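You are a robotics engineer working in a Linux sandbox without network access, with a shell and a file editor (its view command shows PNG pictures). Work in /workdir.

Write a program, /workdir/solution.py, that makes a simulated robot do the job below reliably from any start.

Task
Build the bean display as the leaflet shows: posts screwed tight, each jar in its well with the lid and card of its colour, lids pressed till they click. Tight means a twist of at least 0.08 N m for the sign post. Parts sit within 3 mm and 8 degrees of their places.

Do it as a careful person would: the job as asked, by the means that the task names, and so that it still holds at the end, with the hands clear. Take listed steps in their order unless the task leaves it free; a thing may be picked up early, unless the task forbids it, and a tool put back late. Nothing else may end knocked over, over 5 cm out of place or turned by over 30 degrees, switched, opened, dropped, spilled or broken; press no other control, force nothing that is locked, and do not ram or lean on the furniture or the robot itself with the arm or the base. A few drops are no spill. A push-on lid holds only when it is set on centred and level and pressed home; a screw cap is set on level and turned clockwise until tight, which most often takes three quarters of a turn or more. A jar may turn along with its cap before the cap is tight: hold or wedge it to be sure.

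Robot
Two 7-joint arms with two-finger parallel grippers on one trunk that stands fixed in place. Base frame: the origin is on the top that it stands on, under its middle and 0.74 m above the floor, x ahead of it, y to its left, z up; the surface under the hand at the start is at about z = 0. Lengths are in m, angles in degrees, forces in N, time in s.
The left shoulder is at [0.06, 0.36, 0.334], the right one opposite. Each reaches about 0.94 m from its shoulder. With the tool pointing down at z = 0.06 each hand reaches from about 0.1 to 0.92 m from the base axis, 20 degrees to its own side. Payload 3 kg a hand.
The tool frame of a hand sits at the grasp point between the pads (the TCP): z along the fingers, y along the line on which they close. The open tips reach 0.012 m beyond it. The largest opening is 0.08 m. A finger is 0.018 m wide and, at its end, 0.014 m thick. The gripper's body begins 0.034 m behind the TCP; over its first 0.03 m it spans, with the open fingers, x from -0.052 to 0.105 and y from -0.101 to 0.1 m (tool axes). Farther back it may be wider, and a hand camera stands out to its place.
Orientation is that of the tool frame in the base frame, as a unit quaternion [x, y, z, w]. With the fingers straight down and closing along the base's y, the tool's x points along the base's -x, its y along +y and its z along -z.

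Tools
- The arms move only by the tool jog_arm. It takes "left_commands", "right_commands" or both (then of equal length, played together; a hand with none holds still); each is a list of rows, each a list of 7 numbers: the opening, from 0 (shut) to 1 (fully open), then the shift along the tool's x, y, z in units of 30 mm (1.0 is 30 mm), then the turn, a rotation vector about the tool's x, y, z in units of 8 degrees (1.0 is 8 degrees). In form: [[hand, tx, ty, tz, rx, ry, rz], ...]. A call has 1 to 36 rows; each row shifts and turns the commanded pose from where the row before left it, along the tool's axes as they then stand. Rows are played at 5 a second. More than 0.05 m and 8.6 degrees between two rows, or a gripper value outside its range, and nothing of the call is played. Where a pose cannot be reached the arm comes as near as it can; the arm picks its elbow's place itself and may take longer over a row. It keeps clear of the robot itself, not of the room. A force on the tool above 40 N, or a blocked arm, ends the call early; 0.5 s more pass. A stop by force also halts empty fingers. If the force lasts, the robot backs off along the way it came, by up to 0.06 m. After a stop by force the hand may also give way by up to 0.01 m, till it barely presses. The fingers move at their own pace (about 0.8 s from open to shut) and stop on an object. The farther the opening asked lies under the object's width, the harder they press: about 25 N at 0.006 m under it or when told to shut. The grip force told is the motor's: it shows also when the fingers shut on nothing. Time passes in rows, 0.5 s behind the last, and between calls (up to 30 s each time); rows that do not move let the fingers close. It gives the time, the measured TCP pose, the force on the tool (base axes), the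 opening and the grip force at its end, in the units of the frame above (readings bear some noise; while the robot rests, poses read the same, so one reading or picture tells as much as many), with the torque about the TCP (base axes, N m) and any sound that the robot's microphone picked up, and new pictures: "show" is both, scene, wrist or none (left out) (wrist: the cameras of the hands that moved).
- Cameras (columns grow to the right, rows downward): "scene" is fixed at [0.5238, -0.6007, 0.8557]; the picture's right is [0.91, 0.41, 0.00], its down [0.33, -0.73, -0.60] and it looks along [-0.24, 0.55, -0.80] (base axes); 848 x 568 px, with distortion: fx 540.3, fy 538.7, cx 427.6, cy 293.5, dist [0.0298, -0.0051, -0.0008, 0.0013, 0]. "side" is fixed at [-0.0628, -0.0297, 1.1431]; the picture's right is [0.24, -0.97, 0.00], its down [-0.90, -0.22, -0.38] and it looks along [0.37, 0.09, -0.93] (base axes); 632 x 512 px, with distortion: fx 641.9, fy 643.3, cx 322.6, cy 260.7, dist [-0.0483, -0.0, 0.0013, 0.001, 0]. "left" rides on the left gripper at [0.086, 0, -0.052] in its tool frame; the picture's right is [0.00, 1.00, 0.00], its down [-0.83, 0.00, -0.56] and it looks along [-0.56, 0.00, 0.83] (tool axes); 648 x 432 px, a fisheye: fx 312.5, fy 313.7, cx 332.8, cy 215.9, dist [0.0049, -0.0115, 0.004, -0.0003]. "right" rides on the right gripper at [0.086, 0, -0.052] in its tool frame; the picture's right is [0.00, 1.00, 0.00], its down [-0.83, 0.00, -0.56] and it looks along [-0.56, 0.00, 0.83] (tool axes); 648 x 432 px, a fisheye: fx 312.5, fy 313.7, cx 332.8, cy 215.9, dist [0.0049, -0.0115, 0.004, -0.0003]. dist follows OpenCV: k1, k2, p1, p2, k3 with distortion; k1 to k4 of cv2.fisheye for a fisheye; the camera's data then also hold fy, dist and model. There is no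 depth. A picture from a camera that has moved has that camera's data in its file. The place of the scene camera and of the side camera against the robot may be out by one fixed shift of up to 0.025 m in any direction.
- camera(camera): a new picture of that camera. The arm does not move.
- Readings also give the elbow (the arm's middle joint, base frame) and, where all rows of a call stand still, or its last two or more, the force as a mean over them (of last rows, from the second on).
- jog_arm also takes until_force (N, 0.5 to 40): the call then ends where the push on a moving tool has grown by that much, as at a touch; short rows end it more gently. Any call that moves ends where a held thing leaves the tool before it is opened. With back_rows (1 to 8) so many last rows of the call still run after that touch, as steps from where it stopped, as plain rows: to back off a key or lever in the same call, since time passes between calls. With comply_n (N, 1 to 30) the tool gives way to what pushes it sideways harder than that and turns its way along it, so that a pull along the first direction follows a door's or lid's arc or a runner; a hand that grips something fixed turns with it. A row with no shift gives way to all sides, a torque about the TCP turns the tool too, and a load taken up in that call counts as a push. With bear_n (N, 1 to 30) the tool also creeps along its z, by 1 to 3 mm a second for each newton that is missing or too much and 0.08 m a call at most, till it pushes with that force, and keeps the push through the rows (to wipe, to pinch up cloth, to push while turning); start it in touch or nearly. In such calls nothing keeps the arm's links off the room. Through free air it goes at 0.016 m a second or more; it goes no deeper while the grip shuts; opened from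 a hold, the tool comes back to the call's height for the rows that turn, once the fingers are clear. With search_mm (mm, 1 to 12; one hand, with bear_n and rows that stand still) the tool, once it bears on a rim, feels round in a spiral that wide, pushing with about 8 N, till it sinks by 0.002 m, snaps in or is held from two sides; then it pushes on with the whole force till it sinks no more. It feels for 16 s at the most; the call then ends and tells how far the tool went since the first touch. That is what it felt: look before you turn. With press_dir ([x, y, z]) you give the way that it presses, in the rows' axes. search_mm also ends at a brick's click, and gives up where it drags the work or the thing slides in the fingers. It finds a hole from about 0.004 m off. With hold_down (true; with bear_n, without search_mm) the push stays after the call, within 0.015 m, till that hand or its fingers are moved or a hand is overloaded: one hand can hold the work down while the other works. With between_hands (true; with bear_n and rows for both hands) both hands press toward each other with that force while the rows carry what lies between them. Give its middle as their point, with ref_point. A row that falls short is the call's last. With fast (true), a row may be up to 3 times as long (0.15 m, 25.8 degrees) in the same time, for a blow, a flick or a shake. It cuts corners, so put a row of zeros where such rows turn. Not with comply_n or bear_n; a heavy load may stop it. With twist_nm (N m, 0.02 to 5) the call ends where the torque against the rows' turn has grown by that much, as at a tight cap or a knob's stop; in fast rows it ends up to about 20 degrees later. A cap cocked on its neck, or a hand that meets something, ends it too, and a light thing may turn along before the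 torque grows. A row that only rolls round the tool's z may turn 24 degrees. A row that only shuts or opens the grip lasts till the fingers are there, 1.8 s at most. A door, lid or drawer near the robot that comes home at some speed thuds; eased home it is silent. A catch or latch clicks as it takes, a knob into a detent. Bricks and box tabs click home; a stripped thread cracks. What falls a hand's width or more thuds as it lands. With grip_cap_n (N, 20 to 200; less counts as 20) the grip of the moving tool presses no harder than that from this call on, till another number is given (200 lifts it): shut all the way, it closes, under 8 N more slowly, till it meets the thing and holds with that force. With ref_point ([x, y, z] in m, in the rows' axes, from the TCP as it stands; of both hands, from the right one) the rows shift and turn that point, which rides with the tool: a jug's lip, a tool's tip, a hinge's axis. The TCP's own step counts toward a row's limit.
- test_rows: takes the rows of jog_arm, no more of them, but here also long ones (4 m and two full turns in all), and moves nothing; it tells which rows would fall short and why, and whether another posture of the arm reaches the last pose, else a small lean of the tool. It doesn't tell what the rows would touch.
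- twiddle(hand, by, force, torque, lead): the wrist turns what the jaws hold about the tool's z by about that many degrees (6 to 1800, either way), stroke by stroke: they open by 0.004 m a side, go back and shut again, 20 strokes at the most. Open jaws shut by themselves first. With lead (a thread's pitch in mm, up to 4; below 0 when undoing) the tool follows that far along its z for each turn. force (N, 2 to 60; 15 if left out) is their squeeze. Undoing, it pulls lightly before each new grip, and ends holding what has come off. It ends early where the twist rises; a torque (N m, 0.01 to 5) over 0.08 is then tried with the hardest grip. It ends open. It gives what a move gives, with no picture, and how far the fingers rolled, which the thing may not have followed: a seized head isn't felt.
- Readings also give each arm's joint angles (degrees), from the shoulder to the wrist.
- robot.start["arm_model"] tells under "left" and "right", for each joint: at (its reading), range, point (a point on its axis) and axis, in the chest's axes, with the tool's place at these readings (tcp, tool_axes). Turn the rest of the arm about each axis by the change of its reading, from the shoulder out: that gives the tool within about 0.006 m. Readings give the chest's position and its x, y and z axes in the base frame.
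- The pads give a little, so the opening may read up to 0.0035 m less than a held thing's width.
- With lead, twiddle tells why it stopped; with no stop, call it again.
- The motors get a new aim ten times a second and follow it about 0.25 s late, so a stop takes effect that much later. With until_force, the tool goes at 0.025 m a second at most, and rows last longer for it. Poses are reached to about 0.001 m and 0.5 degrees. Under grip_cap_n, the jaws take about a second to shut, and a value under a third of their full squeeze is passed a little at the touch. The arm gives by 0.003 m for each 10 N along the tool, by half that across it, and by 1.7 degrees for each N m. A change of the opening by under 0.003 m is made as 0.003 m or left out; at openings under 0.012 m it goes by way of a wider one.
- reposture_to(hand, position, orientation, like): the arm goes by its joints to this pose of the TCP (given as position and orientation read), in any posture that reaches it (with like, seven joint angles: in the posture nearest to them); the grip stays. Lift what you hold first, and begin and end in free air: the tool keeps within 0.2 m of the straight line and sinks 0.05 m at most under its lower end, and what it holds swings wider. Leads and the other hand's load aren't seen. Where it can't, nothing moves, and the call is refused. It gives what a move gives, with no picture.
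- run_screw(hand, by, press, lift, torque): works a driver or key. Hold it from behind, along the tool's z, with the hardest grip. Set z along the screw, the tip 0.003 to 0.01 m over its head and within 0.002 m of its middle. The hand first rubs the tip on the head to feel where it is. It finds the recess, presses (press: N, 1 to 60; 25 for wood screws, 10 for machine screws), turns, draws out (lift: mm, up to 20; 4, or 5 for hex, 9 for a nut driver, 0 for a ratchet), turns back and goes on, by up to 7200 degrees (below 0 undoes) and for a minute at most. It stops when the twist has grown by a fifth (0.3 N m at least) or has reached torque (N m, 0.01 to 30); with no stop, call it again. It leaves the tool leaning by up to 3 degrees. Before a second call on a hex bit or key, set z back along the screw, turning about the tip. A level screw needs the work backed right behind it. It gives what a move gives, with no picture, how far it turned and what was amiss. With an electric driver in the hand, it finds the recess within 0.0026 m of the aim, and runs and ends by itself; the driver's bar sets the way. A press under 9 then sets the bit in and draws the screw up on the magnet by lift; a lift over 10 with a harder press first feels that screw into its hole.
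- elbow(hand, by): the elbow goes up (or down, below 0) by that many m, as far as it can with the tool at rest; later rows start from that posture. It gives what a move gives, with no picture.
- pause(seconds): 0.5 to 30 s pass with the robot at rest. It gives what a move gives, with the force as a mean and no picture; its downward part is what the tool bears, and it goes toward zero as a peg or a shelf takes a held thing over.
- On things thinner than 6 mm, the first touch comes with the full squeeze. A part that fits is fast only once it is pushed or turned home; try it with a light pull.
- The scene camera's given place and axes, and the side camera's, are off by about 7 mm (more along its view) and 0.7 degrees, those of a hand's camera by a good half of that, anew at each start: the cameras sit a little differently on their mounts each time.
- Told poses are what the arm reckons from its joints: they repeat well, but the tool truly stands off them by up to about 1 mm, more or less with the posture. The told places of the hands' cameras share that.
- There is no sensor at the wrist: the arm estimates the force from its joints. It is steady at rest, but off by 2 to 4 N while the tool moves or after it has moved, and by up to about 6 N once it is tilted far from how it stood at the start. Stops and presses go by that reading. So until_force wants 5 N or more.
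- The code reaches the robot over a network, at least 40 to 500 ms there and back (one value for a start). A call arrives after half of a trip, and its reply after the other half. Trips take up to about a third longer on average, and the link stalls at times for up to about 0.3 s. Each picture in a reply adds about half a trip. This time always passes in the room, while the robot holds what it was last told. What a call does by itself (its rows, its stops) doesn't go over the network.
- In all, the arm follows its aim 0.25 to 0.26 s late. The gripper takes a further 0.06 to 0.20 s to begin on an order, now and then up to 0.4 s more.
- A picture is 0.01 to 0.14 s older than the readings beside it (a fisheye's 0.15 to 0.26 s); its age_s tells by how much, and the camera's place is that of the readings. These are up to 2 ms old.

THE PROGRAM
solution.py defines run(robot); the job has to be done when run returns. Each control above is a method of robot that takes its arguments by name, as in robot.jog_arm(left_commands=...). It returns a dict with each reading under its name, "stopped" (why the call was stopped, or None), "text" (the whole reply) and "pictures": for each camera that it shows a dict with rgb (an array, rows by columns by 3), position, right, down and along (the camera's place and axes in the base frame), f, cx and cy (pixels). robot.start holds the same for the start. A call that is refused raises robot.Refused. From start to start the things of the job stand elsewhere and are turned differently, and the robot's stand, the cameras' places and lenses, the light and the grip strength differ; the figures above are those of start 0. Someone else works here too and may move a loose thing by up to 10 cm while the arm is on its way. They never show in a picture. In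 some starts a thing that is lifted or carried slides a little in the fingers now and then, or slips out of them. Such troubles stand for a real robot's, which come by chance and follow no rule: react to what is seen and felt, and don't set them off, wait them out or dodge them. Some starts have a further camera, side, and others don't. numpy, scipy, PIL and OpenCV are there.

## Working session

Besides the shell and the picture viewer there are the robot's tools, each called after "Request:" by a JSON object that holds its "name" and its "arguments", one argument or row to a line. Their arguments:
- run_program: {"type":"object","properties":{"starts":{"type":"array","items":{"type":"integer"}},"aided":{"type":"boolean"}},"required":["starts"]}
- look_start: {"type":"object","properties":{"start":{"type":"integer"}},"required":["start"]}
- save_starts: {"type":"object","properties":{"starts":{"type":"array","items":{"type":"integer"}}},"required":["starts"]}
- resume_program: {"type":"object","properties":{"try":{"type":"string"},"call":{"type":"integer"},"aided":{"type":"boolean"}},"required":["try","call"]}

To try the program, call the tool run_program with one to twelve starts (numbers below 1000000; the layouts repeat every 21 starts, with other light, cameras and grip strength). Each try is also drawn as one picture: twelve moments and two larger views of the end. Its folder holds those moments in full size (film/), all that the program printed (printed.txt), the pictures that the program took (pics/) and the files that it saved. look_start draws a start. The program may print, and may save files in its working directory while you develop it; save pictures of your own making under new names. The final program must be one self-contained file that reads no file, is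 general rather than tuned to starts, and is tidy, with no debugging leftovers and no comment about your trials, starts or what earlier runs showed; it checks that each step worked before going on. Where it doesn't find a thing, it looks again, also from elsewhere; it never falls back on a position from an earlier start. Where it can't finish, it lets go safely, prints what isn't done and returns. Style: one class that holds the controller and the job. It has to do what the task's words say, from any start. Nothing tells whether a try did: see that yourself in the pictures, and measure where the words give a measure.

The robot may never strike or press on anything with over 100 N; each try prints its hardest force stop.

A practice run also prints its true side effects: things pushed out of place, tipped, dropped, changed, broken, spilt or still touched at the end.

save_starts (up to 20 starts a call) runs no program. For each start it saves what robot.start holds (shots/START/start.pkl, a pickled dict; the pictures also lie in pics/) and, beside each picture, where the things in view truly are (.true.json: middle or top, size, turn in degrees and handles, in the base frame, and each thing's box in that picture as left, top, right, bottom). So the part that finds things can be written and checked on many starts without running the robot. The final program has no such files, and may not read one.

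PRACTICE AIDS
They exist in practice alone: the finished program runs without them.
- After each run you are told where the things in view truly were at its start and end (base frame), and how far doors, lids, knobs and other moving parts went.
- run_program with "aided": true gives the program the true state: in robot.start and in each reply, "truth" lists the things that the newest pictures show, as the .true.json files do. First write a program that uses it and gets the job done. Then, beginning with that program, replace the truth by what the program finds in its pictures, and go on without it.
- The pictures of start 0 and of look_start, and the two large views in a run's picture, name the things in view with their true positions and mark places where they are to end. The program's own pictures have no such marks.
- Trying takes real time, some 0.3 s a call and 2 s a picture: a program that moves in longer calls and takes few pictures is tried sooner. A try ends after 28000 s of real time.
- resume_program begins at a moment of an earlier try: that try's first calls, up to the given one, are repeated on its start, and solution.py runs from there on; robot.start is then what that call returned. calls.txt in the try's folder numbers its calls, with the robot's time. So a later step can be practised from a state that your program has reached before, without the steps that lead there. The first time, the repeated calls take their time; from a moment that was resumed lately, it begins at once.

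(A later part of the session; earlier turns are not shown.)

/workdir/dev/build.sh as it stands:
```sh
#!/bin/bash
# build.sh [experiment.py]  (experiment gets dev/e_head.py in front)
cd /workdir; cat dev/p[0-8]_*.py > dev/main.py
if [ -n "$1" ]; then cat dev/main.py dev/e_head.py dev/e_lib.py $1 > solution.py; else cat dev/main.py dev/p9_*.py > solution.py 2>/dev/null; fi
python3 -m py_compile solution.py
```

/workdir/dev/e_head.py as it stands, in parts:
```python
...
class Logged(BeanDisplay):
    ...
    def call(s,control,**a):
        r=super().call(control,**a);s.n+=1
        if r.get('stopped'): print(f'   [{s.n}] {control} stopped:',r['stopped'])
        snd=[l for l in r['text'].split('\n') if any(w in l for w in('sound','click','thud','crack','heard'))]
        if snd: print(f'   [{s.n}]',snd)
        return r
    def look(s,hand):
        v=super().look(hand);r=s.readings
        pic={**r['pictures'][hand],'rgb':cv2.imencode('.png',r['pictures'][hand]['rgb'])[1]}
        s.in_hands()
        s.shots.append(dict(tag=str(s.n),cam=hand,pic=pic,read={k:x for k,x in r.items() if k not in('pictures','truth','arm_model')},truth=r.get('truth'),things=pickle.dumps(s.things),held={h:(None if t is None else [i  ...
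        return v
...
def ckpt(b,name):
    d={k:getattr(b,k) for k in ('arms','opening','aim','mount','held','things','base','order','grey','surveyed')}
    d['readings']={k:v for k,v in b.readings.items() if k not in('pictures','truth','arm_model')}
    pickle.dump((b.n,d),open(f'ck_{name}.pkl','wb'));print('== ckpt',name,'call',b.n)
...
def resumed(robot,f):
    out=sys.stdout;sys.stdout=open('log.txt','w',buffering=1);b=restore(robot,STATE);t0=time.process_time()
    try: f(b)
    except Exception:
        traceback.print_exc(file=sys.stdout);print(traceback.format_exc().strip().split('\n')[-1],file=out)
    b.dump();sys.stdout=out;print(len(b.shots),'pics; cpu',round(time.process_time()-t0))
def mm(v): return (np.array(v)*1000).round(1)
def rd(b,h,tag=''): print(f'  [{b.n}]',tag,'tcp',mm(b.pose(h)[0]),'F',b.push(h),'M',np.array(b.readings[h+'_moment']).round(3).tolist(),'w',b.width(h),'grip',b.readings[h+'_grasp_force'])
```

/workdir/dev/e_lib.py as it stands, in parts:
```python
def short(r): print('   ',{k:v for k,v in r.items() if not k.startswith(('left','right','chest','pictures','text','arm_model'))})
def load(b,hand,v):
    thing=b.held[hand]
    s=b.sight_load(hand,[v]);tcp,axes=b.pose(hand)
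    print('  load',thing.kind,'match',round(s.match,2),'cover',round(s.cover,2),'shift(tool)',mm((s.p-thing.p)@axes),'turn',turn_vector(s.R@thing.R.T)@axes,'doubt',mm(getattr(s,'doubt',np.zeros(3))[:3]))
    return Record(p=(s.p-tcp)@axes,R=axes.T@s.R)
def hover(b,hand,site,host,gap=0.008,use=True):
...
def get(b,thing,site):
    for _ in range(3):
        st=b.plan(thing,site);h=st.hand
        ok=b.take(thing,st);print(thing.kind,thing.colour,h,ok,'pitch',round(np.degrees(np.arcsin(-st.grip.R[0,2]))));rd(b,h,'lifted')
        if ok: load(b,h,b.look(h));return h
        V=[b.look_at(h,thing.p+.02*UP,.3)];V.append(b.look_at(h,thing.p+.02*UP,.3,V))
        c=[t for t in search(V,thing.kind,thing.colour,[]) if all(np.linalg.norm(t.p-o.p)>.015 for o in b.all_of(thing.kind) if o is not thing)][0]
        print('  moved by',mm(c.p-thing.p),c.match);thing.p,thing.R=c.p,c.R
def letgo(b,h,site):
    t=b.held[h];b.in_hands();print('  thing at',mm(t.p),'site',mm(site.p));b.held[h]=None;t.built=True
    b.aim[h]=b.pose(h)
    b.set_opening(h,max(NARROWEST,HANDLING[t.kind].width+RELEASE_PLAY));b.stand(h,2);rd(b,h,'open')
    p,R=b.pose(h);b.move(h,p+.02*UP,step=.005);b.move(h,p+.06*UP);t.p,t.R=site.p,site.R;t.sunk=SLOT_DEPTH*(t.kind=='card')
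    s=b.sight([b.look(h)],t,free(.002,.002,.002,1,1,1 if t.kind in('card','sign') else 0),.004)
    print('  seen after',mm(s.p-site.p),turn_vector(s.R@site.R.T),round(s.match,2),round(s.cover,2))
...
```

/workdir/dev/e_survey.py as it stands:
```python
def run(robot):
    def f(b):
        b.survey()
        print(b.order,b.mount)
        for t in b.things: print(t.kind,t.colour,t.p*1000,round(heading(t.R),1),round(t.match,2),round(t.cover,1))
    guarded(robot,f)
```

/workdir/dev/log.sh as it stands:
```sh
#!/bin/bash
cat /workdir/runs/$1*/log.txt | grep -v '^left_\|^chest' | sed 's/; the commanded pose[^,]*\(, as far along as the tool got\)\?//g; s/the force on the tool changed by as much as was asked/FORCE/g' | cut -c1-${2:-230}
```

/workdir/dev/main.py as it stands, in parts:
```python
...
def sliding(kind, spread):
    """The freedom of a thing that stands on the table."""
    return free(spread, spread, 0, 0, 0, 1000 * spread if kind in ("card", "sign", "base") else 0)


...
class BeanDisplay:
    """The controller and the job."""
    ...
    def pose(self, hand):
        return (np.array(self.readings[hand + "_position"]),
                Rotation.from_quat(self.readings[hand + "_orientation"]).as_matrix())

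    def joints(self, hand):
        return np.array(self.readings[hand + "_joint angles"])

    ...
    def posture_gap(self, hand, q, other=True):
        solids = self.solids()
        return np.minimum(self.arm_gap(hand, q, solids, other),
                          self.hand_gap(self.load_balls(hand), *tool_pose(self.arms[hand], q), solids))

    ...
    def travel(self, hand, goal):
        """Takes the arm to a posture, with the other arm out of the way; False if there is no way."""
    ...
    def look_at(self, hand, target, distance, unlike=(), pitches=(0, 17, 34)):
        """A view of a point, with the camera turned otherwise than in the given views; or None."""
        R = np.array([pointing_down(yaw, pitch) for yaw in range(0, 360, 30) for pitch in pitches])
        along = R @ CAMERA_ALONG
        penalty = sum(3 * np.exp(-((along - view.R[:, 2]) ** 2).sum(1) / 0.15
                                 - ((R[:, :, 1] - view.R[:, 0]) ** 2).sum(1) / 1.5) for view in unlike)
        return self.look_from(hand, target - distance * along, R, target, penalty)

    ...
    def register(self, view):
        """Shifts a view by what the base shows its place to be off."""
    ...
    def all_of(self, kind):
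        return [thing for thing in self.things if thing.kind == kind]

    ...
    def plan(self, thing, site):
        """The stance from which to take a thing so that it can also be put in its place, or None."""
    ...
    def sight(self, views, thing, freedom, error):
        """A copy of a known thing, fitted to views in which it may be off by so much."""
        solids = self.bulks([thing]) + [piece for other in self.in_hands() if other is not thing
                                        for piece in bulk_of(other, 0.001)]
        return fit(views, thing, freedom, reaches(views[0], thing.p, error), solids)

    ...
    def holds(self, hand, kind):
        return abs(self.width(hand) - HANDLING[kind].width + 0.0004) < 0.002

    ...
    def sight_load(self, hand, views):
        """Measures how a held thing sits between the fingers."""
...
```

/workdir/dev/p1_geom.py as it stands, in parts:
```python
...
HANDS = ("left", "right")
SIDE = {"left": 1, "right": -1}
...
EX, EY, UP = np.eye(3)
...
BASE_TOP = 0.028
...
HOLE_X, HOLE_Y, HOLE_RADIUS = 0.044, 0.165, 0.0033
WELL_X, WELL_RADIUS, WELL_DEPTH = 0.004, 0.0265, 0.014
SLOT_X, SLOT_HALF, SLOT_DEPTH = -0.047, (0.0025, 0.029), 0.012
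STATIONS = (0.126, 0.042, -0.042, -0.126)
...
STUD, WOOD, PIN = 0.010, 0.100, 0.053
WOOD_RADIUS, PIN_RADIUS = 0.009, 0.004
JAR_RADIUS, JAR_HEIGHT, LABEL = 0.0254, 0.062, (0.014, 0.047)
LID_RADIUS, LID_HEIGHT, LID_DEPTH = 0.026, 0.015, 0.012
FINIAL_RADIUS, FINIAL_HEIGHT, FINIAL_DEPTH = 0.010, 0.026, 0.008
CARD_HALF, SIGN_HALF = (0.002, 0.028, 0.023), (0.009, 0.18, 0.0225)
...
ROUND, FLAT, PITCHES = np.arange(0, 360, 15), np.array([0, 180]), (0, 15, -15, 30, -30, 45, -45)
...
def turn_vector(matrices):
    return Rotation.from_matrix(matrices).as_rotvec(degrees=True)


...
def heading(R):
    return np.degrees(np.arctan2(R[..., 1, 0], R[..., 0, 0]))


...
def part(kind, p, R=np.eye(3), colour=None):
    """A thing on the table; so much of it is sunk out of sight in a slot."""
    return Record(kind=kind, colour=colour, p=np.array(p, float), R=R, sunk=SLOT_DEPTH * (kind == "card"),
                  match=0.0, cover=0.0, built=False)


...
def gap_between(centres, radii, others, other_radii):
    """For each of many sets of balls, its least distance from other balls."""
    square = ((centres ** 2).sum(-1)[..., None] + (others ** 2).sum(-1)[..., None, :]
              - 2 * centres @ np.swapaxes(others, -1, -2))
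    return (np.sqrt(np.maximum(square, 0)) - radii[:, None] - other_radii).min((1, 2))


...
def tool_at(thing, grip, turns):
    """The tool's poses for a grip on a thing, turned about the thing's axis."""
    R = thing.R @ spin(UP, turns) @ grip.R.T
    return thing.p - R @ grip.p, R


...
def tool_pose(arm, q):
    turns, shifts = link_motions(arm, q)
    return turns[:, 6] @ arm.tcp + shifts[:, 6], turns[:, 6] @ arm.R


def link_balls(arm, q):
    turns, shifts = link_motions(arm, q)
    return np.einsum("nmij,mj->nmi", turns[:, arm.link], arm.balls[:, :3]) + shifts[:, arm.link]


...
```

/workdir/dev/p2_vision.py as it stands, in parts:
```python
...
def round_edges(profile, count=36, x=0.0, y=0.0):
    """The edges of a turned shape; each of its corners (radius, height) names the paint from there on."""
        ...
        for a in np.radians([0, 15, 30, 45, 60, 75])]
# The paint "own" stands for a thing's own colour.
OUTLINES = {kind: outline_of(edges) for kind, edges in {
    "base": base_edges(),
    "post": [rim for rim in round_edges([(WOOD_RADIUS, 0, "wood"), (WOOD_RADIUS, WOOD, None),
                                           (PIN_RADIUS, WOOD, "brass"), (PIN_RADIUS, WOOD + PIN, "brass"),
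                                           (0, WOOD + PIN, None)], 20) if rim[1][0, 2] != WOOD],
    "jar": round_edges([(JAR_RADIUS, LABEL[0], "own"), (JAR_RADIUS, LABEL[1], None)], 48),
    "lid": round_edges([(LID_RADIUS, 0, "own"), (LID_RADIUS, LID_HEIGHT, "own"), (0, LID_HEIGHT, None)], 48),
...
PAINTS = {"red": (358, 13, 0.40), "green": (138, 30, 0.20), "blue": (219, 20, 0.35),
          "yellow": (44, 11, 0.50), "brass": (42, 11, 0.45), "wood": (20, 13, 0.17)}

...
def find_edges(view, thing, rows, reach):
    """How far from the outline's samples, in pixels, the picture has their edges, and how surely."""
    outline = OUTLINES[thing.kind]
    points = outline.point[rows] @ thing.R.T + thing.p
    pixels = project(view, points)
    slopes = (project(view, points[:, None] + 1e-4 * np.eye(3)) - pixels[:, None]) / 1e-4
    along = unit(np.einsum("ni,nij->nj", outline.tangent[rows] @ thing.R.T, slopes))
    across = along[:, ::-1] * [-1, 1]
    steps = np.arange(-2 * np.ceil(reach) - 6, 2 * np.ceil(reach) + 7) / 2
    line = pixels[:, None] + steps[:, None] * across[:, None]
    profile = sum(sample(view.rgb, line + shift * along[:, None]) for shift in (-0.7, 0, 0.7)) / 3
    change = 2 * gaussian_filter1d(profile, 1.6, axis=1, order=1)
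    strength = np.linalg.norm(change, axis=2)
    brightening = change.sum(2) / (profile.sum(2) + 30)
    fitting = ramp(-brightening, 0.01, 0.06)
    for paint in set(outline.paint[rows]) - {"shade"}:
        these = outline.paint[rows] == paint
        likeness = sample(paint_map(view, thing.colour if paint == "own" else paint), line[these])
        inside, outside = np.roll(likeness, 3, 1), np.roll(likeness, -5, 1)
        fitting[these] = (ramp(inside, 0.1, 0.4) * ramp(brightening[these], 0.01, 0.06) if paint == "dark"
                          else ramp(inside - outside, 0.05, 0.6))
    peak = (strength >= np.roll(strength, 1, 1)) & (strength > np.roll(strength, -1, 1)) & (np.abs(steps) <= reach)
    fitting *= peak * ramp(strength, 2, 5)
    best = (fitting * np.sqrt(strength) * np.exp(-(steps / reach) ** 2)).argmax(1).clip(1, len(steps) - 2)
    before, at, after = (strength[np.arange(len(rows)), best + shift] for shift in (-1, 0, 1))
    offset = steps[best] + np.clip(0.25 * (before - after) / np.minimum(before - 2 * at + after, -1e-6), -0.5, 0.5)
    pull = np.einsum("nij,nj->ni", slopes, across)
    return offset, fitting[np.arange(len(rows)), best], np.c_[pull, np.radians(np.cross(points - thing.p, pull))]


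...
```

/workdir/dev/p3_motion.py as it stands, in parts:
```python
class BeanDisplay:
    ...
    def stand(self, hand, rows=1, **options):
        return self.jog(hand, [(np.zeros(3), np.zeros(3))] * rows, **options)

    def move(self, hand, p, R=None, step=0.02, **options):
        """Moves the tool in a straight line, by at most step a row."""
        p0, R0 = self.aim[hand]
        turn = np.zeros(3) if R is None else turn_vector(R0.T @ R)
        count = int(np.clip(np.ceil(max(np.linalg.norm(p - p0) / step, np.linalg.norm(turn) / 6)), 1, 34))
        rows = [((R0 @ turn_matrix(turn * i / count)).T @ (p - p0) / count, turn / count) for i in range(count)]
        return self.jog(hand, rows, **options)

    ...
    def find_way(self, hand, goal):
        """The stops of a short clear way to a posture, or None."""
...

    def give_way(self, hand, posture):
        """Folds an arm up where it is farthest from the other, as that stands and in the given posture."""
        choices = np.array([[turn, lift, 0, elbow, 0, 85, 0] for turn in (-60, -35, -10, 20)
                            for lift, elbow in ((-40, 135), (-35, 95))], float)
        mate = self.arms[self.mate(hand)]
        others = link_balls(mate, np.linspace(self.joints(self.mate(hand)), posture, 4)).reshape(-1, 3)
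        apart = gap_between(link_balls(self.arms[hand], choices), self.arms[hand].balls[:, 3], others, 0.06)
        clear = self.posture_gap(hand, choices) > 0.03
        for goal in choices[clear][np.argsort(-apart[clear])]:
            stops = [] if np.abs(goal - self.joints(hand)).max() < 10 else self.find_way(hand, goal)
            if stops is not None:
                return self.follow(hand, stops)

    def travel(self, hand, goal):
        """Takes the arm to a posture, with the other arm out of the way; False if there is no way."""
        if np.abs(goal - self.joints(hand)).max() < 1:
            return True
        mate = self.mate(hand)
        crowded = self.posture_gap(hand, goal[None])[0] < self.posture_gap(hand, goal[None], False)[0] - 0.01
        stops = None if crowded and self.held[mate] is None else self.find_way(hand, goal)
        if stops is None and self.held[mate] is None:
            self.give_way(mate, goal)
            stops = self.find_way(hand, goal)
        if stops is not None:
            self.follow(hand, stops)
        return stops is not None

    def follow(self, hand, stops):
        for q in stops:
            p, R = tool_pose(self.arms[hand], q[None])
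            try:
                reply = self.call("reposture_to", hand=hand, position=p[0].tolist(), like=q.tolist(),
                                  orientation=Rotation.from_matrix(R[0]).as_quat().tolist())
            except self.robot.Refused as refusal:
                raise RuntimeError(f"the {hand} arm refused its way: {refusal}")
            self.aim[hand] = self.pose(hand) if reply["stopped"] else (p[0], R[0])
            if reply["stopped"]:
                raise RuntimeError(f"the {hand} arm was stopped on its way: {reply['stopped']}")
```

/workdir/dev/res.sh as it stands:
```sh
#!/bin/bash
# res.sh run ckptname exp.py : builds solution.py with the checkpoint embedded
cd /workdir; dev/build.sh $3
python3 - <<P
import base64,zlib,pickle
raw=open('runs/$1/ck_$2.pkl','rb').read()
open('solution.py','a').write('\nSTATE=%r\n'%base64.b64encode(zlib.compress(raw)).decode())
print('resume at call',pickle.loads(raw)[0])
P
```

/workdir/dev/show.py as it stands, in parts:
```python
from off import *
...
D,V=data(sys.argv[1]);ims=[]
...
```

Request:
{"name": "resume_program", "arguments": {
  "try": "012_start13",
  "call": 75
}}

```text
start 13: the program ran to its end; ended at 567 s after 110 calls; force stops 0; side effects: none; picture: runs/013_start13/film.png
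truly, at the start (base frame, m): house blend jar middle [0.509, 0.275, 0.031], turned -98.0 degrees; house blend card middle [0.31, -0.359, 0.028], turned -90.0 degrees; highland coffee jar middle [0.089, -0.038, 0.031], turned 169.0 degrees; highland coffee card middle [0.31, -0.279, 0.028], turned -90.0 degrees; filter coffee jar middle [0.319, 0.236, 0.031], turned -143.0 degrees; filter coffee card middle [0.366, -0.359, 0.028], turned -90.0 degrees; valley coffee jar middle [0.066, 0.187, 0.031], turned -122.0 degrees; valley coffee card middle [0.366, -0.279, 0.028], turned -90.0 degrees; brass finial middle [0.485, 0.022, 0.013], turned 95.0 degrees; brass finial middle [0.206, 0.257, 0.013], turned 137.0 degrees; header sign middle [0.387, -0.034, 0.023], turned -91.0 degrees; jar lid middle [0.491, -0.339, 0.008], turned -136.0 degrees; jar lid middle [0.451, -0.082, 0.008], turned -129.0 degrees; jar lid middle [0.217, -0.303, 0.008], turned -55.0 degrees; jar lid middle [0.277, -0.502, 0.008], turned -155.0 degrees; sign post middle [0.41, 0.268, 0.09], turned -81.0 degrees
truly, at the end (base frame, m): house blend jar middle [0.26, 0.106, 0.045], turned -65.0 degrees; house blend card middle [0.31, -0.359, 0.028], turned -90.0 degrees; highland coffee jar middle [0.089, -0.038, 0.031], turned 169.0 degrees; highland coffee card middle [0.31, -0.279, 0.028], turned -90.0 degrees; filter coffee jar middle [0.258, -0.062, 0.045], turned -159.0 degrees; filter coffee card middle [0.366, -0.359, 0.028], turned -90.0 degrees; valley coffee jar middle [0.066, 0.187, 0.031], turned -122.0 degrees; valley coffee card middle [0.366, -0.279, 0.028], turned -90.0 degrees; brass finial middle [0.485, 0.022, 0.013], turned 95.0 degrees; brass finial middle [0.206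, 0.257, 0.013], turned 137.0 degrees; header sign middle [0.387, -0.034, 0.023], turned -91.0 degrees; jar lid middle [0.26, 0.106, 0.074], turned 28.0 degrees; jar lid middle [0.451, -0.082, 0.008], turned -129.0 degrees; jar lid middle [0.217, -0.303, 0.008], turned -55.0 degrees; jar lid middle [0.277, -0.502, 0.008], turned -155.0 degrees; sign post middle [0.297, -0.186, 0.1], turned -112.0 degrees
RuntimeError: the left arm refused its way: it found no way there; nothing moved
19 pics; cpu 10
```

```bash
cd /workdir && dev/log.sh 013
```

```text
base [ 0.7 -0.6  0. ] -0.33533531651547793
post None left True pitch 0
  [86] lifted tcp [409.4 269.4 220.6] F [-0.4  0.5 -1.6] M [0.11, 0.01, -0.09] w 0.0079 grip 32.0
  load post match 0.91 cover 0.8 shift(tool) [-1.3  0.4 -0. ] turn [ 0.02 -0.28 -0.  ] doubt [0.3 0.2 0.4]
  load post match 0.64 cover 0.8 shift(tool) [-2.   1.  -0.4] turn [-0.19 -0.65 -0.  ] doubt [0.5 1.4 0.4]
  host base match 0.95 cover 0.26 shift [-0.1 -0.1  0. ] yaw -0.06 doubt [0.4 0.2 0. ]
target [ 297.8 -186.1  165.6]
   [95] jog_arm stopped: stopped in row 10 (left hand): FORCE
  [95] down tcp [ 298.  -186.3  168.9] F [-0.7  0.   1.8] M [0.01, -0.04, 0.02] w 0.0077 grip 31.7
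   [96] twiddle stopped: the twist at the wrist rose to the torque asked for
    {'stopped': 'the twist at the wrist rose to the torque asked for', 'clock': 414.4, 'fingers rolled': 1037.0, 'strokes': 8}
  [96]  tcp [ 296.4 -186.5  166.1] F [-0.6 -0.3 -0.5] M [0.08, -0.06, 0.01] w 0.0148 grip 0.1
  thing at [ 295.2 -186.2   28.8] site [ 298.  -185.7   28.3]
  [98] open tcp [ 296.4 -186.5  166.1] F [-0.6 -0.2 -0.5] M [0.06, -0.07, 0.02] w 0.0148 grip 0.0
  seen after [-0.8 -0.9 -0.4] [ 0.15 -0.3   0.  ] 0.4 1.0
== ckpt post2 call 101
jar red right True pitch 0
  [114] lifted tcp [507.8 274.5 111.6] F [ 0.   0.8 -0.3] M [-0.13, -0.11, -0.22] w 0.0509 grip 31.7
  load jar match 0.9 cover 1.0 shift(tool) [ 0.   0.4 -0.3] turn [ 0.01 -0.01  0.  ] doubt [0.3 0.4 0.7]
  load jar match 0.96 cover 1.0 shift(tool) [-0.   0.5 -0.2] turn [ 0.02 -0.17  0.  ] doubt [0.2 0.4 0.7]
  host base match 0.98 cover 0.29 shift [-1.2 -0.4  0. ] yaw -0.23 doubt [0.1 0.1 0. ]
target [259.6 105.2  57.1]
   [122] jog_arm stopped: stopped in row 7 (right hand): FORCE
  [122] down tcp [259.5 105.2  66.7] F [-1.4  0.3  2. ] M [0.02, -0.3, -0.18] w 0.0509 grip 32.3
  thing at [259.2 105.2  23.9] site [259.7 105.5  14.3]
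  [124] open tcp [259.3 105.1  67. ] F [-2.   0.7  3.3] M [-0.1, -0.29, -0.15] w 0.0571 grip 0.0
  seen after [-0.9 -0.7 -0.2] [-0.12  0.06  0.  ] 0.99 1.0
jar blue right True pitch 0
  [138] lifted tcp [318.9 235.2 112.2] F [ 0.8  0.  -0.5] M [0.04, -0.02, -0.05] w 0.0509 grip 32.2
  load jar match 0.93 cover 1.0 shift(tool) [ 0.   0.3 -0.1] turn [ 0.01 -0.12  0.  ] doubt [0.2 0.3 0.7]
  load jar match 0.93 cover 1.0 shift(tool) [-0.2  0.3 -0. ] turn [ 0.01 -0.32  0.  ] doubt [0.2 0.4 0.7]
  host base match 0.98 cover 0.29 shift [-1.4 -0.2  0. ] yaw -0.22 doubt [0.2 0.1 0. ]
target [257.6 -62.1  57. ]
   [145] jog_arm stopped: stopped in row 14 (right hand): FORCE
  [145] down tcp [257.6 -61.9  57.2] F [-0.7  0.1  1.9] M [-0.01, -0.16, -0.23] w 0.0509 grip 32.6
  thing at [257.2 -62.3  14.5] site [258.8 -62.5  14.3]
  [147] open tcp [257.6 -61.8  57.1] F [-0.7  0.6  2.4] M [-0.01, -0.29, -0.11] w 0.0571 grip 0.0
  seen after [-1.4 -0.1  0.1] [ 0.07 -0.04 -0.  ] 0.97 1.0
== ckpt jars call 150
lid red right True pitch 0
  [161] lifted tcp [ 489.3 -338.5   81.6] F [-0.1  0.1  0. ] M [0.06, -0.21, -0.21] w 0.0509 grip 32.2
  load lid match 0.88 cover 0.86 shift(tool) [-0.5  0.6 -0.4] turn [-0.04  0.9  -0.  ] doubt [0.3 0.2 0.3]
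  load lid match 0.88 cover 0.75 shift(tool) [-0.7  0.2 -0.1] turn [-0.    0.64  0.  ] doubt [0.4 0.2 0.3]
  host jar match 1.0 cover 1.0 shift [ 0.1 -0.4  0. ] yaw 0.0 doubt [0.1 0.2 0. ]
target [260.3 105.4  78.7]
== ckpt lidhoverred call 168
   [170] jog_arm stopped: stopped in row 7 (right hand): FORCE
  [170] down tcp [260.7 106.   88.6] F [-1.1  0.1  2.6] M [0.15, -0.25, -0.12] w 0.0509 grip 32.0
    {'stopped': "stopped in row 7 (right hand): FORCE", 'clock': 540.0, 'stopped in row 7 (right hand)': "FORCE"}
   [172] ['heard: snap']
    {'stopped': None, 'clock': 544.0, 'heard': 'snap'}
  [172] pressed tcp [260.6 106.1  80.3] F [-3.6 -7.4 28.3] M [-0.24, -0.05, -0.1] w 0.0509 grip 32.0
["right joints allow a turn about the tool's z of: [280.0, -120.0]", 'chest position: [-0.0, 0.0, 0.334]', 'chest axes: [[1.0, 0.0, 0.0002], [0.0, 1.0, 0.0001], [-0.0002, -0.0001, 1.0]]', 'heard: snap']
  [173] after tcp [260.7 106.1  80.3] F [-3.5 -7.5 28.5] M [-0.24, -0.06, -0.11] w 0.0509 grip 32.3
  thing at [260.3 105.8  65.9] site [259.7 105.5  64.3]
  [175] open tcp [260.8 105.9  80.5] F [-0.4 -0.6  1. ] M [0.02, -0.12, -0.19] w 0.058 grip 0.0
  seen after [-0.3 -0.3  0.3] [ 0.14 -0.41 -0.  ] 0.97 1.0
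== ckpt lidred call 178
Traceback (most recent call last):
  File "solution.py", line 925, in follow
    reply = self.call("reposture_to", hand=hand, position=p[0].tolist(), like=q.tolist(),
  File "solution.py", line 1187, in call
    r=super().call(control,**a);s.n+=1
  File "solution.py", line 701, in call
    reply = getattr(self.robot, control)(**arguments)
Refused: it found no way there; nothing moved

During handling of the above exception, another exception occurred:

Traceback (most recent call last):
  File "solution.py", line 1216, in resumed
    try: f(b)
         ~^^^
  File "solution.py", line 1280, in f
    jar=one(b,'jar',c);site=part('lid',jar.p+(JAR_HEIGHT-LID_DEPTH)*UP,colour=c);h=get(b,one(b,'lid',c),site)
                                                                                   ~~~^^^^^^^^^^^^^^^^^^^^^^^
  File "solution.py", line 1245, in get
    ok=b.take(thing,st);print(thing.kind,thing.colour,h,ok,'pitch',round(np.degrees(np.arcsin(-st.grip.R[0,2]))));rd(b,h,'lifted')
  File "solution.py", line 1152, in take
    if not self.travel(hand, stance.above) or not self.confirm(self.look(hand), thing):
           ~~~~~~~~~~~^^^^^^^^^^^^^^^^^^^^
  File "solution.py", line 918, in travel
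    self.follow(hand, stops)
    ~~~~~~~~~~~^^^^^^^^^^^^^
  File "solution.py", line 928, in follow
    raise RuntimeError(f"the {hand} arm refused its way: {refusal}")
RuntimeError: the left arm refused its way: it found no way there; nothing moved
```

```bash
cd /workdir
sed -i 's/LID_DEPTH = 0.026, 0.015, 0.012/LID_DEPTH = 0.026, 0.015, 0.010/' dev/p1_geom.py; dev/build.sh dev/e_survey.py; tail -5 runs/013_start13/calls.txt
cat >> dev/fake.py <<'E'
def state(run,name):
    n,d=pickle.load(open(f'/workdir/runs/{run}/ck_{name}.pkl','rb'))
    b=BeanDisplay.__new__(BeanDisplay);b.__dict__.update(d);b.random=np.random.default_rng(0);return b
def one(b,k,c): return [t for t in b.all_of(k) if t.colour==c][0]
E
cat > dev/t.py <<'E'
from fake import *
b=state('013_start13','lidred')
jar=one(b,'jar','blue');site=part('lid',jar.p+(JAR_HEIGHT-LID_DEPTH)*UP,colour='blue');lid=one(b,'lid','blue')
st=b.plan(lid,site);print(st.hand,lid.p,st.above,st.cost)
for h in HANDS: print(h,b.joints(h),b.pose(h)[0])
def follow(hand,stops):
    for q in stops:
        print(' ',hand,q,tool_pose(b.arms[hand],q[None])[0],b.posture_gap(hand,q[None]))
        b.readings[hand+'_joint angles']=q
b.follow=follow
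b.travel(st.hand,st.above)
print(b.arms['left'].limits)
E
python3 dev/t.py
```

```text
180 558.1 s reposture_to
181 560.6 s reposture_to
182 563.0 s reposture_to
183 564.6 s reposture_to
184 566.8 s reposture_to
left [ 0.22 -0.3   0.  ] [ 41.51  52.66  42.38  93.17 -43.07  51.69  70.56] 2.9982772026340716
left [ 18.9 -34.9   0.6  95.    0.4  84.9  -0.4] [0.41 0.23 0.78]
right [  62.4   11.5    4.1  135.8   -0.2   33.  -128.4] [0.26 0.11 0.14]
  right [  62.14    4.22    4.41  134.53    0.58   41.53 -128.88] [[0.26 0.11 0.2 ]] [0.04]
  right [ 41.07 -15.39   2.21 114.77   0.29  63.27 -64.44] [[0.45 0.01 0.51]] [0.05]
  right [ 20. -35.   0.  95.   0.  85.   0.] [[ 0.41 -0.23  0.78]] [0.05]
  left [ 18.86 -21.97   0.78  69.07   0.21  97.91  -0.28] [[0.41 0.23 0.86]] [0.05]
  left [ 18.83  -9.05   0.96  43.13   0.03 110.92  -0.15] [[0.41 0.23 0.9 ]] [0.05]
  left [ 30.17  21.8   21.67  68.15 -21.52  81.31  35.21] [[ 0.57 -0.11  0.51]] [0.05]
  left [ 41.51  52.66  42.38  93.17 -43.07  51.69  70.56] [[ 0.22 -0.3   0.08]] [0.01]
[[-164.  -99. -164.    6. -164.  -33. -209.]
 [ 164.   99.  164.  174.  164.  179.  119.]]
```

```bash
cd /workdir && python3 - <<'E'
s=open('dev/p3_motion.py').read()
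i=s.index('    def give_way(')
s=s[:i]+'''    def give_way(self, hand, posture):
        """Folds an arm up where it is far from the other, as that stands and on its way to a posture."""
        arm, mate = self.arms[hand], self.mate(hand)
        choices = np.array([[turn, lift, 0, elbow, 0, 85, 0] for turn in (-60, -35, -10, 20)
                            for lift, elbow in ((-40, 135), (-35, 95), (-20, 70))], float)
        way = np.linspace(self.joints(mate), posture, 4)
        others = np.vstack([*link_balls(self.arms[mate], way), tool_pose(self.arms[mate], way)[0]])
        own = np.concatenate([link_balls(arm, choices)[:, arm.link >= 3], tool_pose(arm, choices)[0][:, None]], 1)
        apart = gap_between(own, np.zeros(own.shape[1]), others, 0.0)
        cost = np.linalg.norm(choices - self.joints(hand), axis=1) / 2000 - np.minimum(apart, 0.45)
        clear = self.posture_gap(hand, choices) > 0.03
        for goal in choices[clear][np.argsort(cost[clear])]:
            if np.abs(goal - self.joints(hand)).max() < 10 or self.follow(hand, self.find_way(hand, goal)):
                return

    def travel(self, hand, goal):
        """Takes the arm to a posture, with the other arm out of the way; False if it didn't get there."""
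        if np.abs(goal - self.joints(hand)).max() < 1:
            return True
        mate, load = self.mate(hand), self.held[hand]
        crowded = self.posture_gap(hand, goal[None])[0] < self.posture_gap(hand, goal[None], False)[0] - 0.01
        for attempt in range(3):
            if (crowded or attempt) and self.held[mate] is None:
                self.give_way(mate, goal)
            if self.follow(hand, self.find_way(hand, goal)):
                return True
            if load is not None and not self.holds(hand, load.kind):
                break
        return False

    def follow(self, hand, stops):
        return stops is not None and all(self.hop(hand, q) for q in stops)

    def hop(self, hand, q, halvings=2):
        """Goes by the joints to a near posture; in shorter hops if the robot refuses."""
        p, R = tool_pose(self.arms[hand], q[None])
        try:
            reply = self.call("reposture_to", hand=hand, position=p[0].tolist(), like=q.tolist(),
                              orientation=Rotation.from_matrix(R[0]).as_quat().tolist())
        except self.robot.Refused:
            return halvings > 0 and all(self.hop(hand, stop, halvings - 1) for stop in ((self.joints(hand) + q) / 2, q))
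        self.aim[hand] = self.pose(hand) if reply["stopped"] else (p[0], R[0])
        return not reply["stopped"]
'''
open('dev/p3_motion.py','w').write(s)
s=open('dev/e_head.py').read()
s=s.replace("""        r=super().call(control,**a);s.n+=1
""","""        try: r=super().call(control,**a)
        except s.robot.Refused as e:
            print(f'   [{s.n}] REFUSED {control}',e,a.get('hand'),np.array(a.get('like',[])),np.array(a.get('position',[])),'from',s.joints('left'),s.joints('right'));raise
        s.n+=1
""").replace("""        snd=[l for l in r['text'].split('\\n') if any(w in l for w in('sound','click','thud','crack','heard'))]
        if snd: print(f'   [{s.n}]',snd)
""","""        if 'heard' in r: print(f'   [{s.n}] heard',r['heard'])
""").replace("""print(f'   [{s.n}] {control} stopped:',r['stopped'])""","""print(f'   [{s.n}] {control}',r['stopped'].split(';')[0].replace('the force on the tool changed by as much as was asked','FORCE'))""")
open('dev/e_head.py','w').write(s)
E
cat > dev/e3.py <<'E'
def run(robot):
    def f(b):
        v=b.look_at('right',b.base.p+BASE_TOP*UP,.3)
        s=b.sight([v],b.base,sliding('base',.002),.004);print('base',mm(s.p-b.base.p),heading(s.R));b.base.p,b.base.R=s.p,s.R
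        for c in ('blue',):
            jar=one(b,'jar',c);site=part('lid',jar.p+(JAR_HEIGHT-LID_DEPTH)*UP,colour=c);h=get(b,one(b,'lid',c),site)
            (p,R),put=hover(b,h,site,jar);print('target',mm(p))
            b.move(h,p+0.013*UP,R,step=.004)
            r=b.move(h,p-0.008*UP,R,step=.0015,until_force=6);rd(b,h,'down')
            r=b.stand(h,10,bear_n=28,comply_n=2);short(r);rd(b,h,'pressed')
            letgo(b,h,site);ckpt(b,'lid'+c)
        for c,y in [list(zip(b.order,STATIONS))[i] for i in (0,2)]:
            site=b.site('card',c,SLOT_X,y,BASE_TOP-SLOT_DEPTH);h=get(b,one(b,'card',c),site)
            (p,R),put=hover(b,h,site,b.base);print('target',mm(p),'gap',put.gap)
            b.move(h,p+0.015*UP,R,step=.004)
            r=b.move(h,p-0.006*UP,R,step=.0015,until_force=6);rd(b,h,'down');b.look(h)
            letgo(b,h,site)
        ckpt(b,'cards')
        sign=b.all_of('sign')[0];site=b.site('sign',None,HOLE_X,0,BASE_TOP+WOOD);h=get(b,sign,site)
        (p,R),put=hover(b,h,site,b.base);print('target',mm(p));ckpt(b,'signhover')
        m=b.mate(h);end=b.base.p+b.base.R@[HOLE_X,SIDE[m]*HOLE_Y,.19]
        v=b.look_at(m,end,.2);print(v and v.p)
        ckpt(b,'signseen')
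    resumed(robot,f)
E
dev/res.sh 013_start13 lidred dev/e3.py
```

```text
resume at call 178
```

Request:
{"name": "resume_program", "arguments": {
  "try": "013_start13",
  "call": 178
}}

```text
start 13: the program ran to its end; ended at 752 s after 111 calls; force stops 0; side effects: show sign is still touched; picture: runs/014_start13/film.png
truly, at the start (base frame, m): house blend jar middle [0.509, 0.275, 0.031], turned -98.0 degrees; house blend card middle [0.31, -0.359, 0.028], turned -90.0 degrees; highland coffee jar middle [0.089, -0.038, 0.031], turned 169.0 degrees; highland coffee card middle [0.31, -0.279, 0.028], turned -90.0 degrees; filter coffee jar middle [0.319, 0.236, 0.031], turned -143.0 degrees; filter coffee card middle [0.366, -0.359, 0.028], turned -90.0 degrees; valley coffee jar middle [0.066, 0.187, 0.031], turned -122.0 degrees; valley coffee card middle [0.366, -0.279, 0.028], turned -90.0 degrees; brass finial middle [0.485, 0.022, 0.013], turned 95.0 degrees; brass finial middle [0.206, 0.257, 0.013], turned 137.0 degrees; header sign middle [0.387, -0.034, 0.023], turned -91.0 degrees; jar lid middle [0.491, -0.339, 0.008], turned -136.0 degrees; jar lid middle [0.451, -0.082, 0.008], turned -129.0 degrees; jar lid middle [0.217, -0.303, 0.008], turned -55.0 degrees; jar lid middle [0.277, -0.502, 0.008], turned -155.0 degrees; sign post middle [0.41, 0.268, 0.09], turned -81.0 degrees
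truly, at the end (base frame, m): house blend jar middle [0.26, 0.106, 0.045], turned -65.0 degrees; house blend card middle [0.209, 0.105, 0.037], turned -91.0 degrees; highland coffee jar middle [0.089, -0.038, 0.031], turned 169.0 degrees; highland coffee card middle [0.31, -0.279, 0.028], turned -90.0 degrees; filter coffee jar middle [0.259, -0.062, 0.045], turned -158.0 degrees; filter coffee card middle [0.207, -0.062, 0.037], turned 90.0 degrees; valley coffee jar middle [0.066, 0.187, 0.031], turned -122.0 degrees; valley coffee card middle [0.366, -0.279, 0.028], turned -90.0 degrees; brass finial middle [0.485, 0.022, 0.013], turned 95.0 degrees; brass finial middle [0.206, 0.257, 0.013], turned 137.0 degrees; header sign middle [0.298, -0.023, 0.212], turned -90.0 degrees; jar lid middle [0.26, 0.106, 0.074], turned 28.0 degrees; jar lid middle [0.451, -0.082, 0.008], turned -129.0 degrees; jar lid middle [0.259, -0.062, 0.074], turned -23.0 degrees; jar lid middle [0.277, -0.502, 0.008], turned -155.0 degrees; sign post middle [0.297, -0.186, 0.1], turned -112.0 degrees
21 pics; cpu 18
```

```bash
cd /workdir && dev/log.sh 014
```

```text
base [-0.7 -0.8  0. ] -0.5616301143745895
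lid blue left False pitch 0
  [184] lifted tcp [406.7 234.4 783.9] F [ 0.9 -1.   0.4] M [0.14, 0.07, 0.05] w 0.0679 grip 0.1
  moved by [-0.5  0.   0. ] 0.9856667619590594
lid blue left True pitch 0
  [201] lifted tcp [ 216.7 -303.4   78.9] F [0.2 0.8 0.3] M [0.02, 0.12, 0.03] w 0.0515 grip 32.4
  load lid match 0.87 cover 0.79 shift(tool) [-0.9  0.4 -0.8] turn [-0.05 -0.32  0.  ] doubt [0.4 0.2 0.3]
  load lid match 0.86 cover 0.79 shift(tool) [-0.4  0.4 -0.4] turn [-0.04 -0.08 -0.  ] doubt [0.3 0.4 0.3]
  host jar match 0.94 cover 1.0 shift [0.1 0.1 0. ] yaw 0.0 doubt [0.2 0.1 0. ]
target [258.9 -61.5  79.6]
   [210] jog_arm stopped in row 12 (left hand): FORCE
  [210] down tcp [258.7 -62.6  80.4] F [0.3 0.2 2.1] M [0.06, 0.06, 0.0] w 0.0515 grip 31.6
   [211] heard snap
    {'stopped': None, 'clock': 615.4, 'heard': 'snap'}
  [211] pressed tcp [258.2 -63.1  77.3] F [-0.4  0.2 26.3] M [0.11, -0.11, -0.06] w 0.0513 grip 31.4
  thing at [258.2 -64.   64. ] site [258.8 -62.5  66.3]
  [213] open tcp [258.1 -63.2  77.4] F [ 0.3  0.  -0.4] M [0.15, 0.11, -0.03] w 0.0583 grip 0.1
  seen after [ 0.  -0.6 -0.4] [ 0.73 -0.08 -0.  ] 0.99 1.0
== ckpt lidblue call 216
card red left True pitch 0
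  [227] lifted tcp [ 310.  -377.4  120.6] F [-1.5 -0.7 -1.6] M [0.11, -0.2, 0.03] w 0.0031 grip 32.0
  load card match 0.89 cover 0.77 shift(tool) [ 0.3  1.1 -0.8] turn [-0.04  0.2   0.  ] doubt [0.1 0.6 1. ]
  load card match 0.94 cover 0.77 shift(tool) [ 0.5  0.9 -0.9] turn [0.05 0.28 0.  ] doubt [0.1 0.6 1. ]
  host base match 0.56 cover 0.25 shift [ 0.7 -1.5  0. ] yaw -0.18 doubt [0.3 0.2 0. ]
target [208.4  85.7  64.3] gap 0.0018068241577348446
   [239] jog_arm stopped in row 5 (left hand): FORCE
  [239] down tcp [208.5  86.1  75. ] F [0.9 0.6 0.8] M [0.05, 0.02, -0.02] w 0.0032 grip 31.8
  thing at [209.7 104.   27.1] site [208.5 105.2  16.3]
  [242] open tcp [208.5  86.   75. ] F [0.9 0.7 0.9] M [0.03, 0.01, -0.02] w 0.0122 grip 0.0
  seen after [ 0.6  0.3 -0.2] [-0.02  0.37 -0.5 ] 0.95 1.0
card blue right True pitch -45
  [255] lifted tcp [ 365.2 -377.   116.3] F [-0.8  1.6 -2.3] M [0.08, 0.03, -0.22] w 0.004 grip 32.3
  load card match 0.96 cover 0.58 shift(tool) [ 0.5  0.3 -0.1] turn [0.02 0.24 0.  ] doubt [0.1 0.7 0.6]
  load card match 0.76 cover 0.58 shift(tool) [ 0.3  0.6 -0.5] turn [-0.11  0.11  0.  ] doubt [0.1 0.7 0.7]
  host base match 1.0 cover 0.3 shift [-0.2  1.2  0. ] yaw -0.02 doubt [0.3 0.2 0. ]
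target [207.4 -44.1  60.3] gap 0.005808854686419401
   [267] jog_arm stopped in row 15 (right hand): FORCE
  [267] down tcp [207.  -43.7  58.3] F [-2.9  0.8  4.1] M [0.2, -0.68, -0.16] w 0.004 grip 31.8
  thing at [206.3 -61.3  14.4] site [206.9 -62.8  16.3]
  [270] open tcp [207.1 -43.7  58.2] F [-3.   0.9  3.4] M [0.23, -0.68, -0.17] w 0.0121 grip 0.1
  seen after [-0.9  1.  -0.4] [-0.2   0.54  0.09] 0.99 1.0
== ckpt cards call 273
sign None right True pitch -15
  [282] lifted tcp [388.4 -33.6 146.6] F [-1.2  0.2 -0.2] M [-0.03, -0.22, -0.22] w 0.018 grip 32.4
  load sign match 0.49 cover 0.17 shift(tool) [-0.3  0.6  0.3] turn [-0.02 -0.29  0.  ] doubt [0.2 1.2 0.9]
  load sign match 0.47 cover 0.17 shift(tool) [-0.1  0.4  0.3] turn [ 0.   -0.11 -0.  ] doubt [0.2 1.2 1. ]
  host base match 0.9 cover 0.36 shift [-0.2  0.7  0. ] yaw -0.09 doubt [0.1 0.4 0. ]
target [298.5 -20.2 166.4]
== ckpt signhover call 286
[0.24 0.24 0.36]
== ckpt signseen call 289
```

```bash
cd /workdir
sed -i 's/SLOT_X, SLOT_HALF, SLOT_DEPTH = -0.047, (0.0025, 0.029), 0.012/SLOT_X, SLOT_HALF, SLOT_DEPTH = -0.047, (0.0025, 0.029), 0.014/' dev/p1_geom.py; dev/build.sh dev/e_survey.py; python3 dev/show.py 014_start13 -10 -5 -2 -1
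```

```text
(no output)
```

View /workdir/dev/out/a.png

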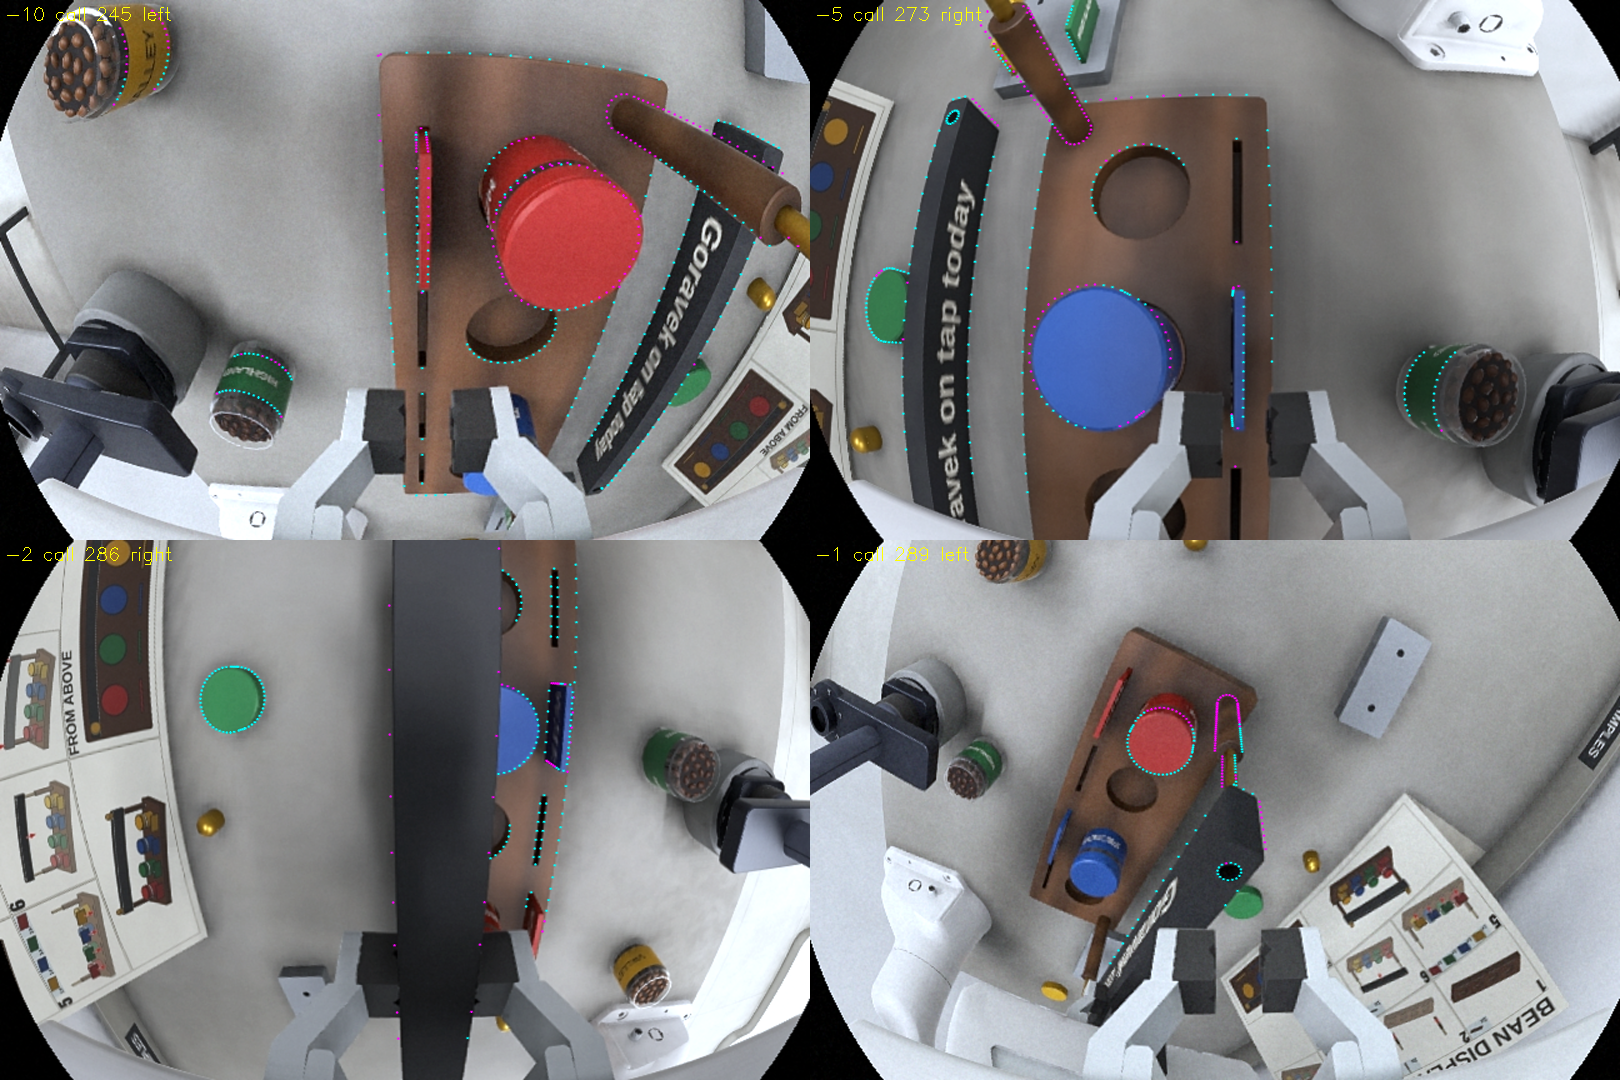

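```bash
cd /workdir && python3 - <<'E'
s=open('dev/p2_vision.py').read()
old=s[s.index('    "post": [rim for rim'):s.index('    "jar": round_edges')]
new='''    "post": [rim for rim in round_edges([(WOOD_RADIUS, 0, "timber"), (WOOD_RADIUS, WOOD, None), *PIN_PROFILE], 20)
             if rim[1][0, 2] != WOOD],
    "pin": round_edges([(PIN_RADIUS, WOOD + 2 * SIGN_HALF[2], "brass"), *PIN_PROFILE[1:]], 24),
'''
s=s.replace(old,new)
s=s.replace('''# The paint "own" stands''','''PIN_PROFILE = [(PIN_RADIUS, WOOD, "brass"), (PIN_RADIUS, WOOD + PIN, "brass"), (0, WOOD + PIN, None)]
# The paint "own" stands''')
s=s.replace('"wood": (20, 13, 0.17)}','"wood": (20, 13, 0.17), "timber": (20, 15, 0.15)}\n# These paints are told from what lies behind them by being darker.\nDARKER = ("dark", "timber")')
s=s.replace('''0.01, 0.06) if paint == "dark"''','''0.01, 0.06) if paint in DARKER''')
open('dev/p2_vision.py','w').write(s)
E
cat > dev/e3.py <<'E'
def run(robot):
    def f(b):
        h='right';m='left';sign=b.held[h]
        v=b.look(h);w=b.look(m)
        s=b.sight([v],b.base,sliding('base',.001),.003);print('base',mm(s.p-b.base.p),heading(s.R),s.match,s.cover);b.base.p,b.base.R=s.p,s.R
        p0=w.p.copy();b.register(w);print('reg',mm(w.p-p0))
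        s=b.sight_load(h,[v,w]);tcp,axes=b.pose(h)
        print('  load',round(s.match,2),'cover',round(s.cover,2),'shift',mm(s.p-sign.p),'turn',turn_vector(s.R@sign.R.T),'doubt',mm(s.doubt[:3]),s.doubt[3:])
        old=sign.grip;sign.grip=Record(p=(s.p-tcp)@axes,R=axes.T@s.R)
        site=b.site('sign',None,HOLE_X,0,BASE_TOP+WOOD)
        P,R=tool_at(site,sign.grip,FLAT);i=np.argmax(R[:,:,1]@axes[:,1]);p,R=P[i],R[i];print('target',mm(p))
        b.move(h,p+(PIN+.003)*UP,R,step=.004);b.look(m)
        b.move(h,p+(PIN-.008)*UP,R,step=.0015,until_force=6);rd(b,h,'in');b.look(m);b.look(h)
        b.move(h,p-.003*UP,R,step=.003,until_force=6);rd(b,h,'down');b.look(m)
        letgo(b,h,site);ckpt(b,'sign')
        for fin,y in zip(sorted(b.all_of('finial'),key=lambda t:-t.p[1]),(HOLE_Y,-HOLE_Y)):
            site=b.site('finial',None,HOLE_X,y,BASE_TOP+WOOD+PIN-FINIAL_DEPTH);h=get(b,fin,site)
            pin=b.site('pin',None,HOLE_X,y,BASE_TOP)
            (p,R),put=hover(b,h,site,pin,gap=.012);print('target',mm(p));ckpt(b,f'finhover{int(y>0)}')
            b.move(h,p+0.011*UP,R,step=.004)
            r=b.move(h,p-0.006*UP,R,step=.0015,until_force=6);rd(b,h,'down');b.look(h)
            if y>0:
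                r=b.stand(h,10,bear_n=25,comply_n=2,press_dir=(-UP@R).tolist());short(r);rd(b,h,'pressed');b.aim[h]=b.pose(h)
            letgo(b,h,site)
    resumed(robot,f)
E
dev/res.sh 014_start13 signseen dev/e3.py
```

```text
resume at call 289
```

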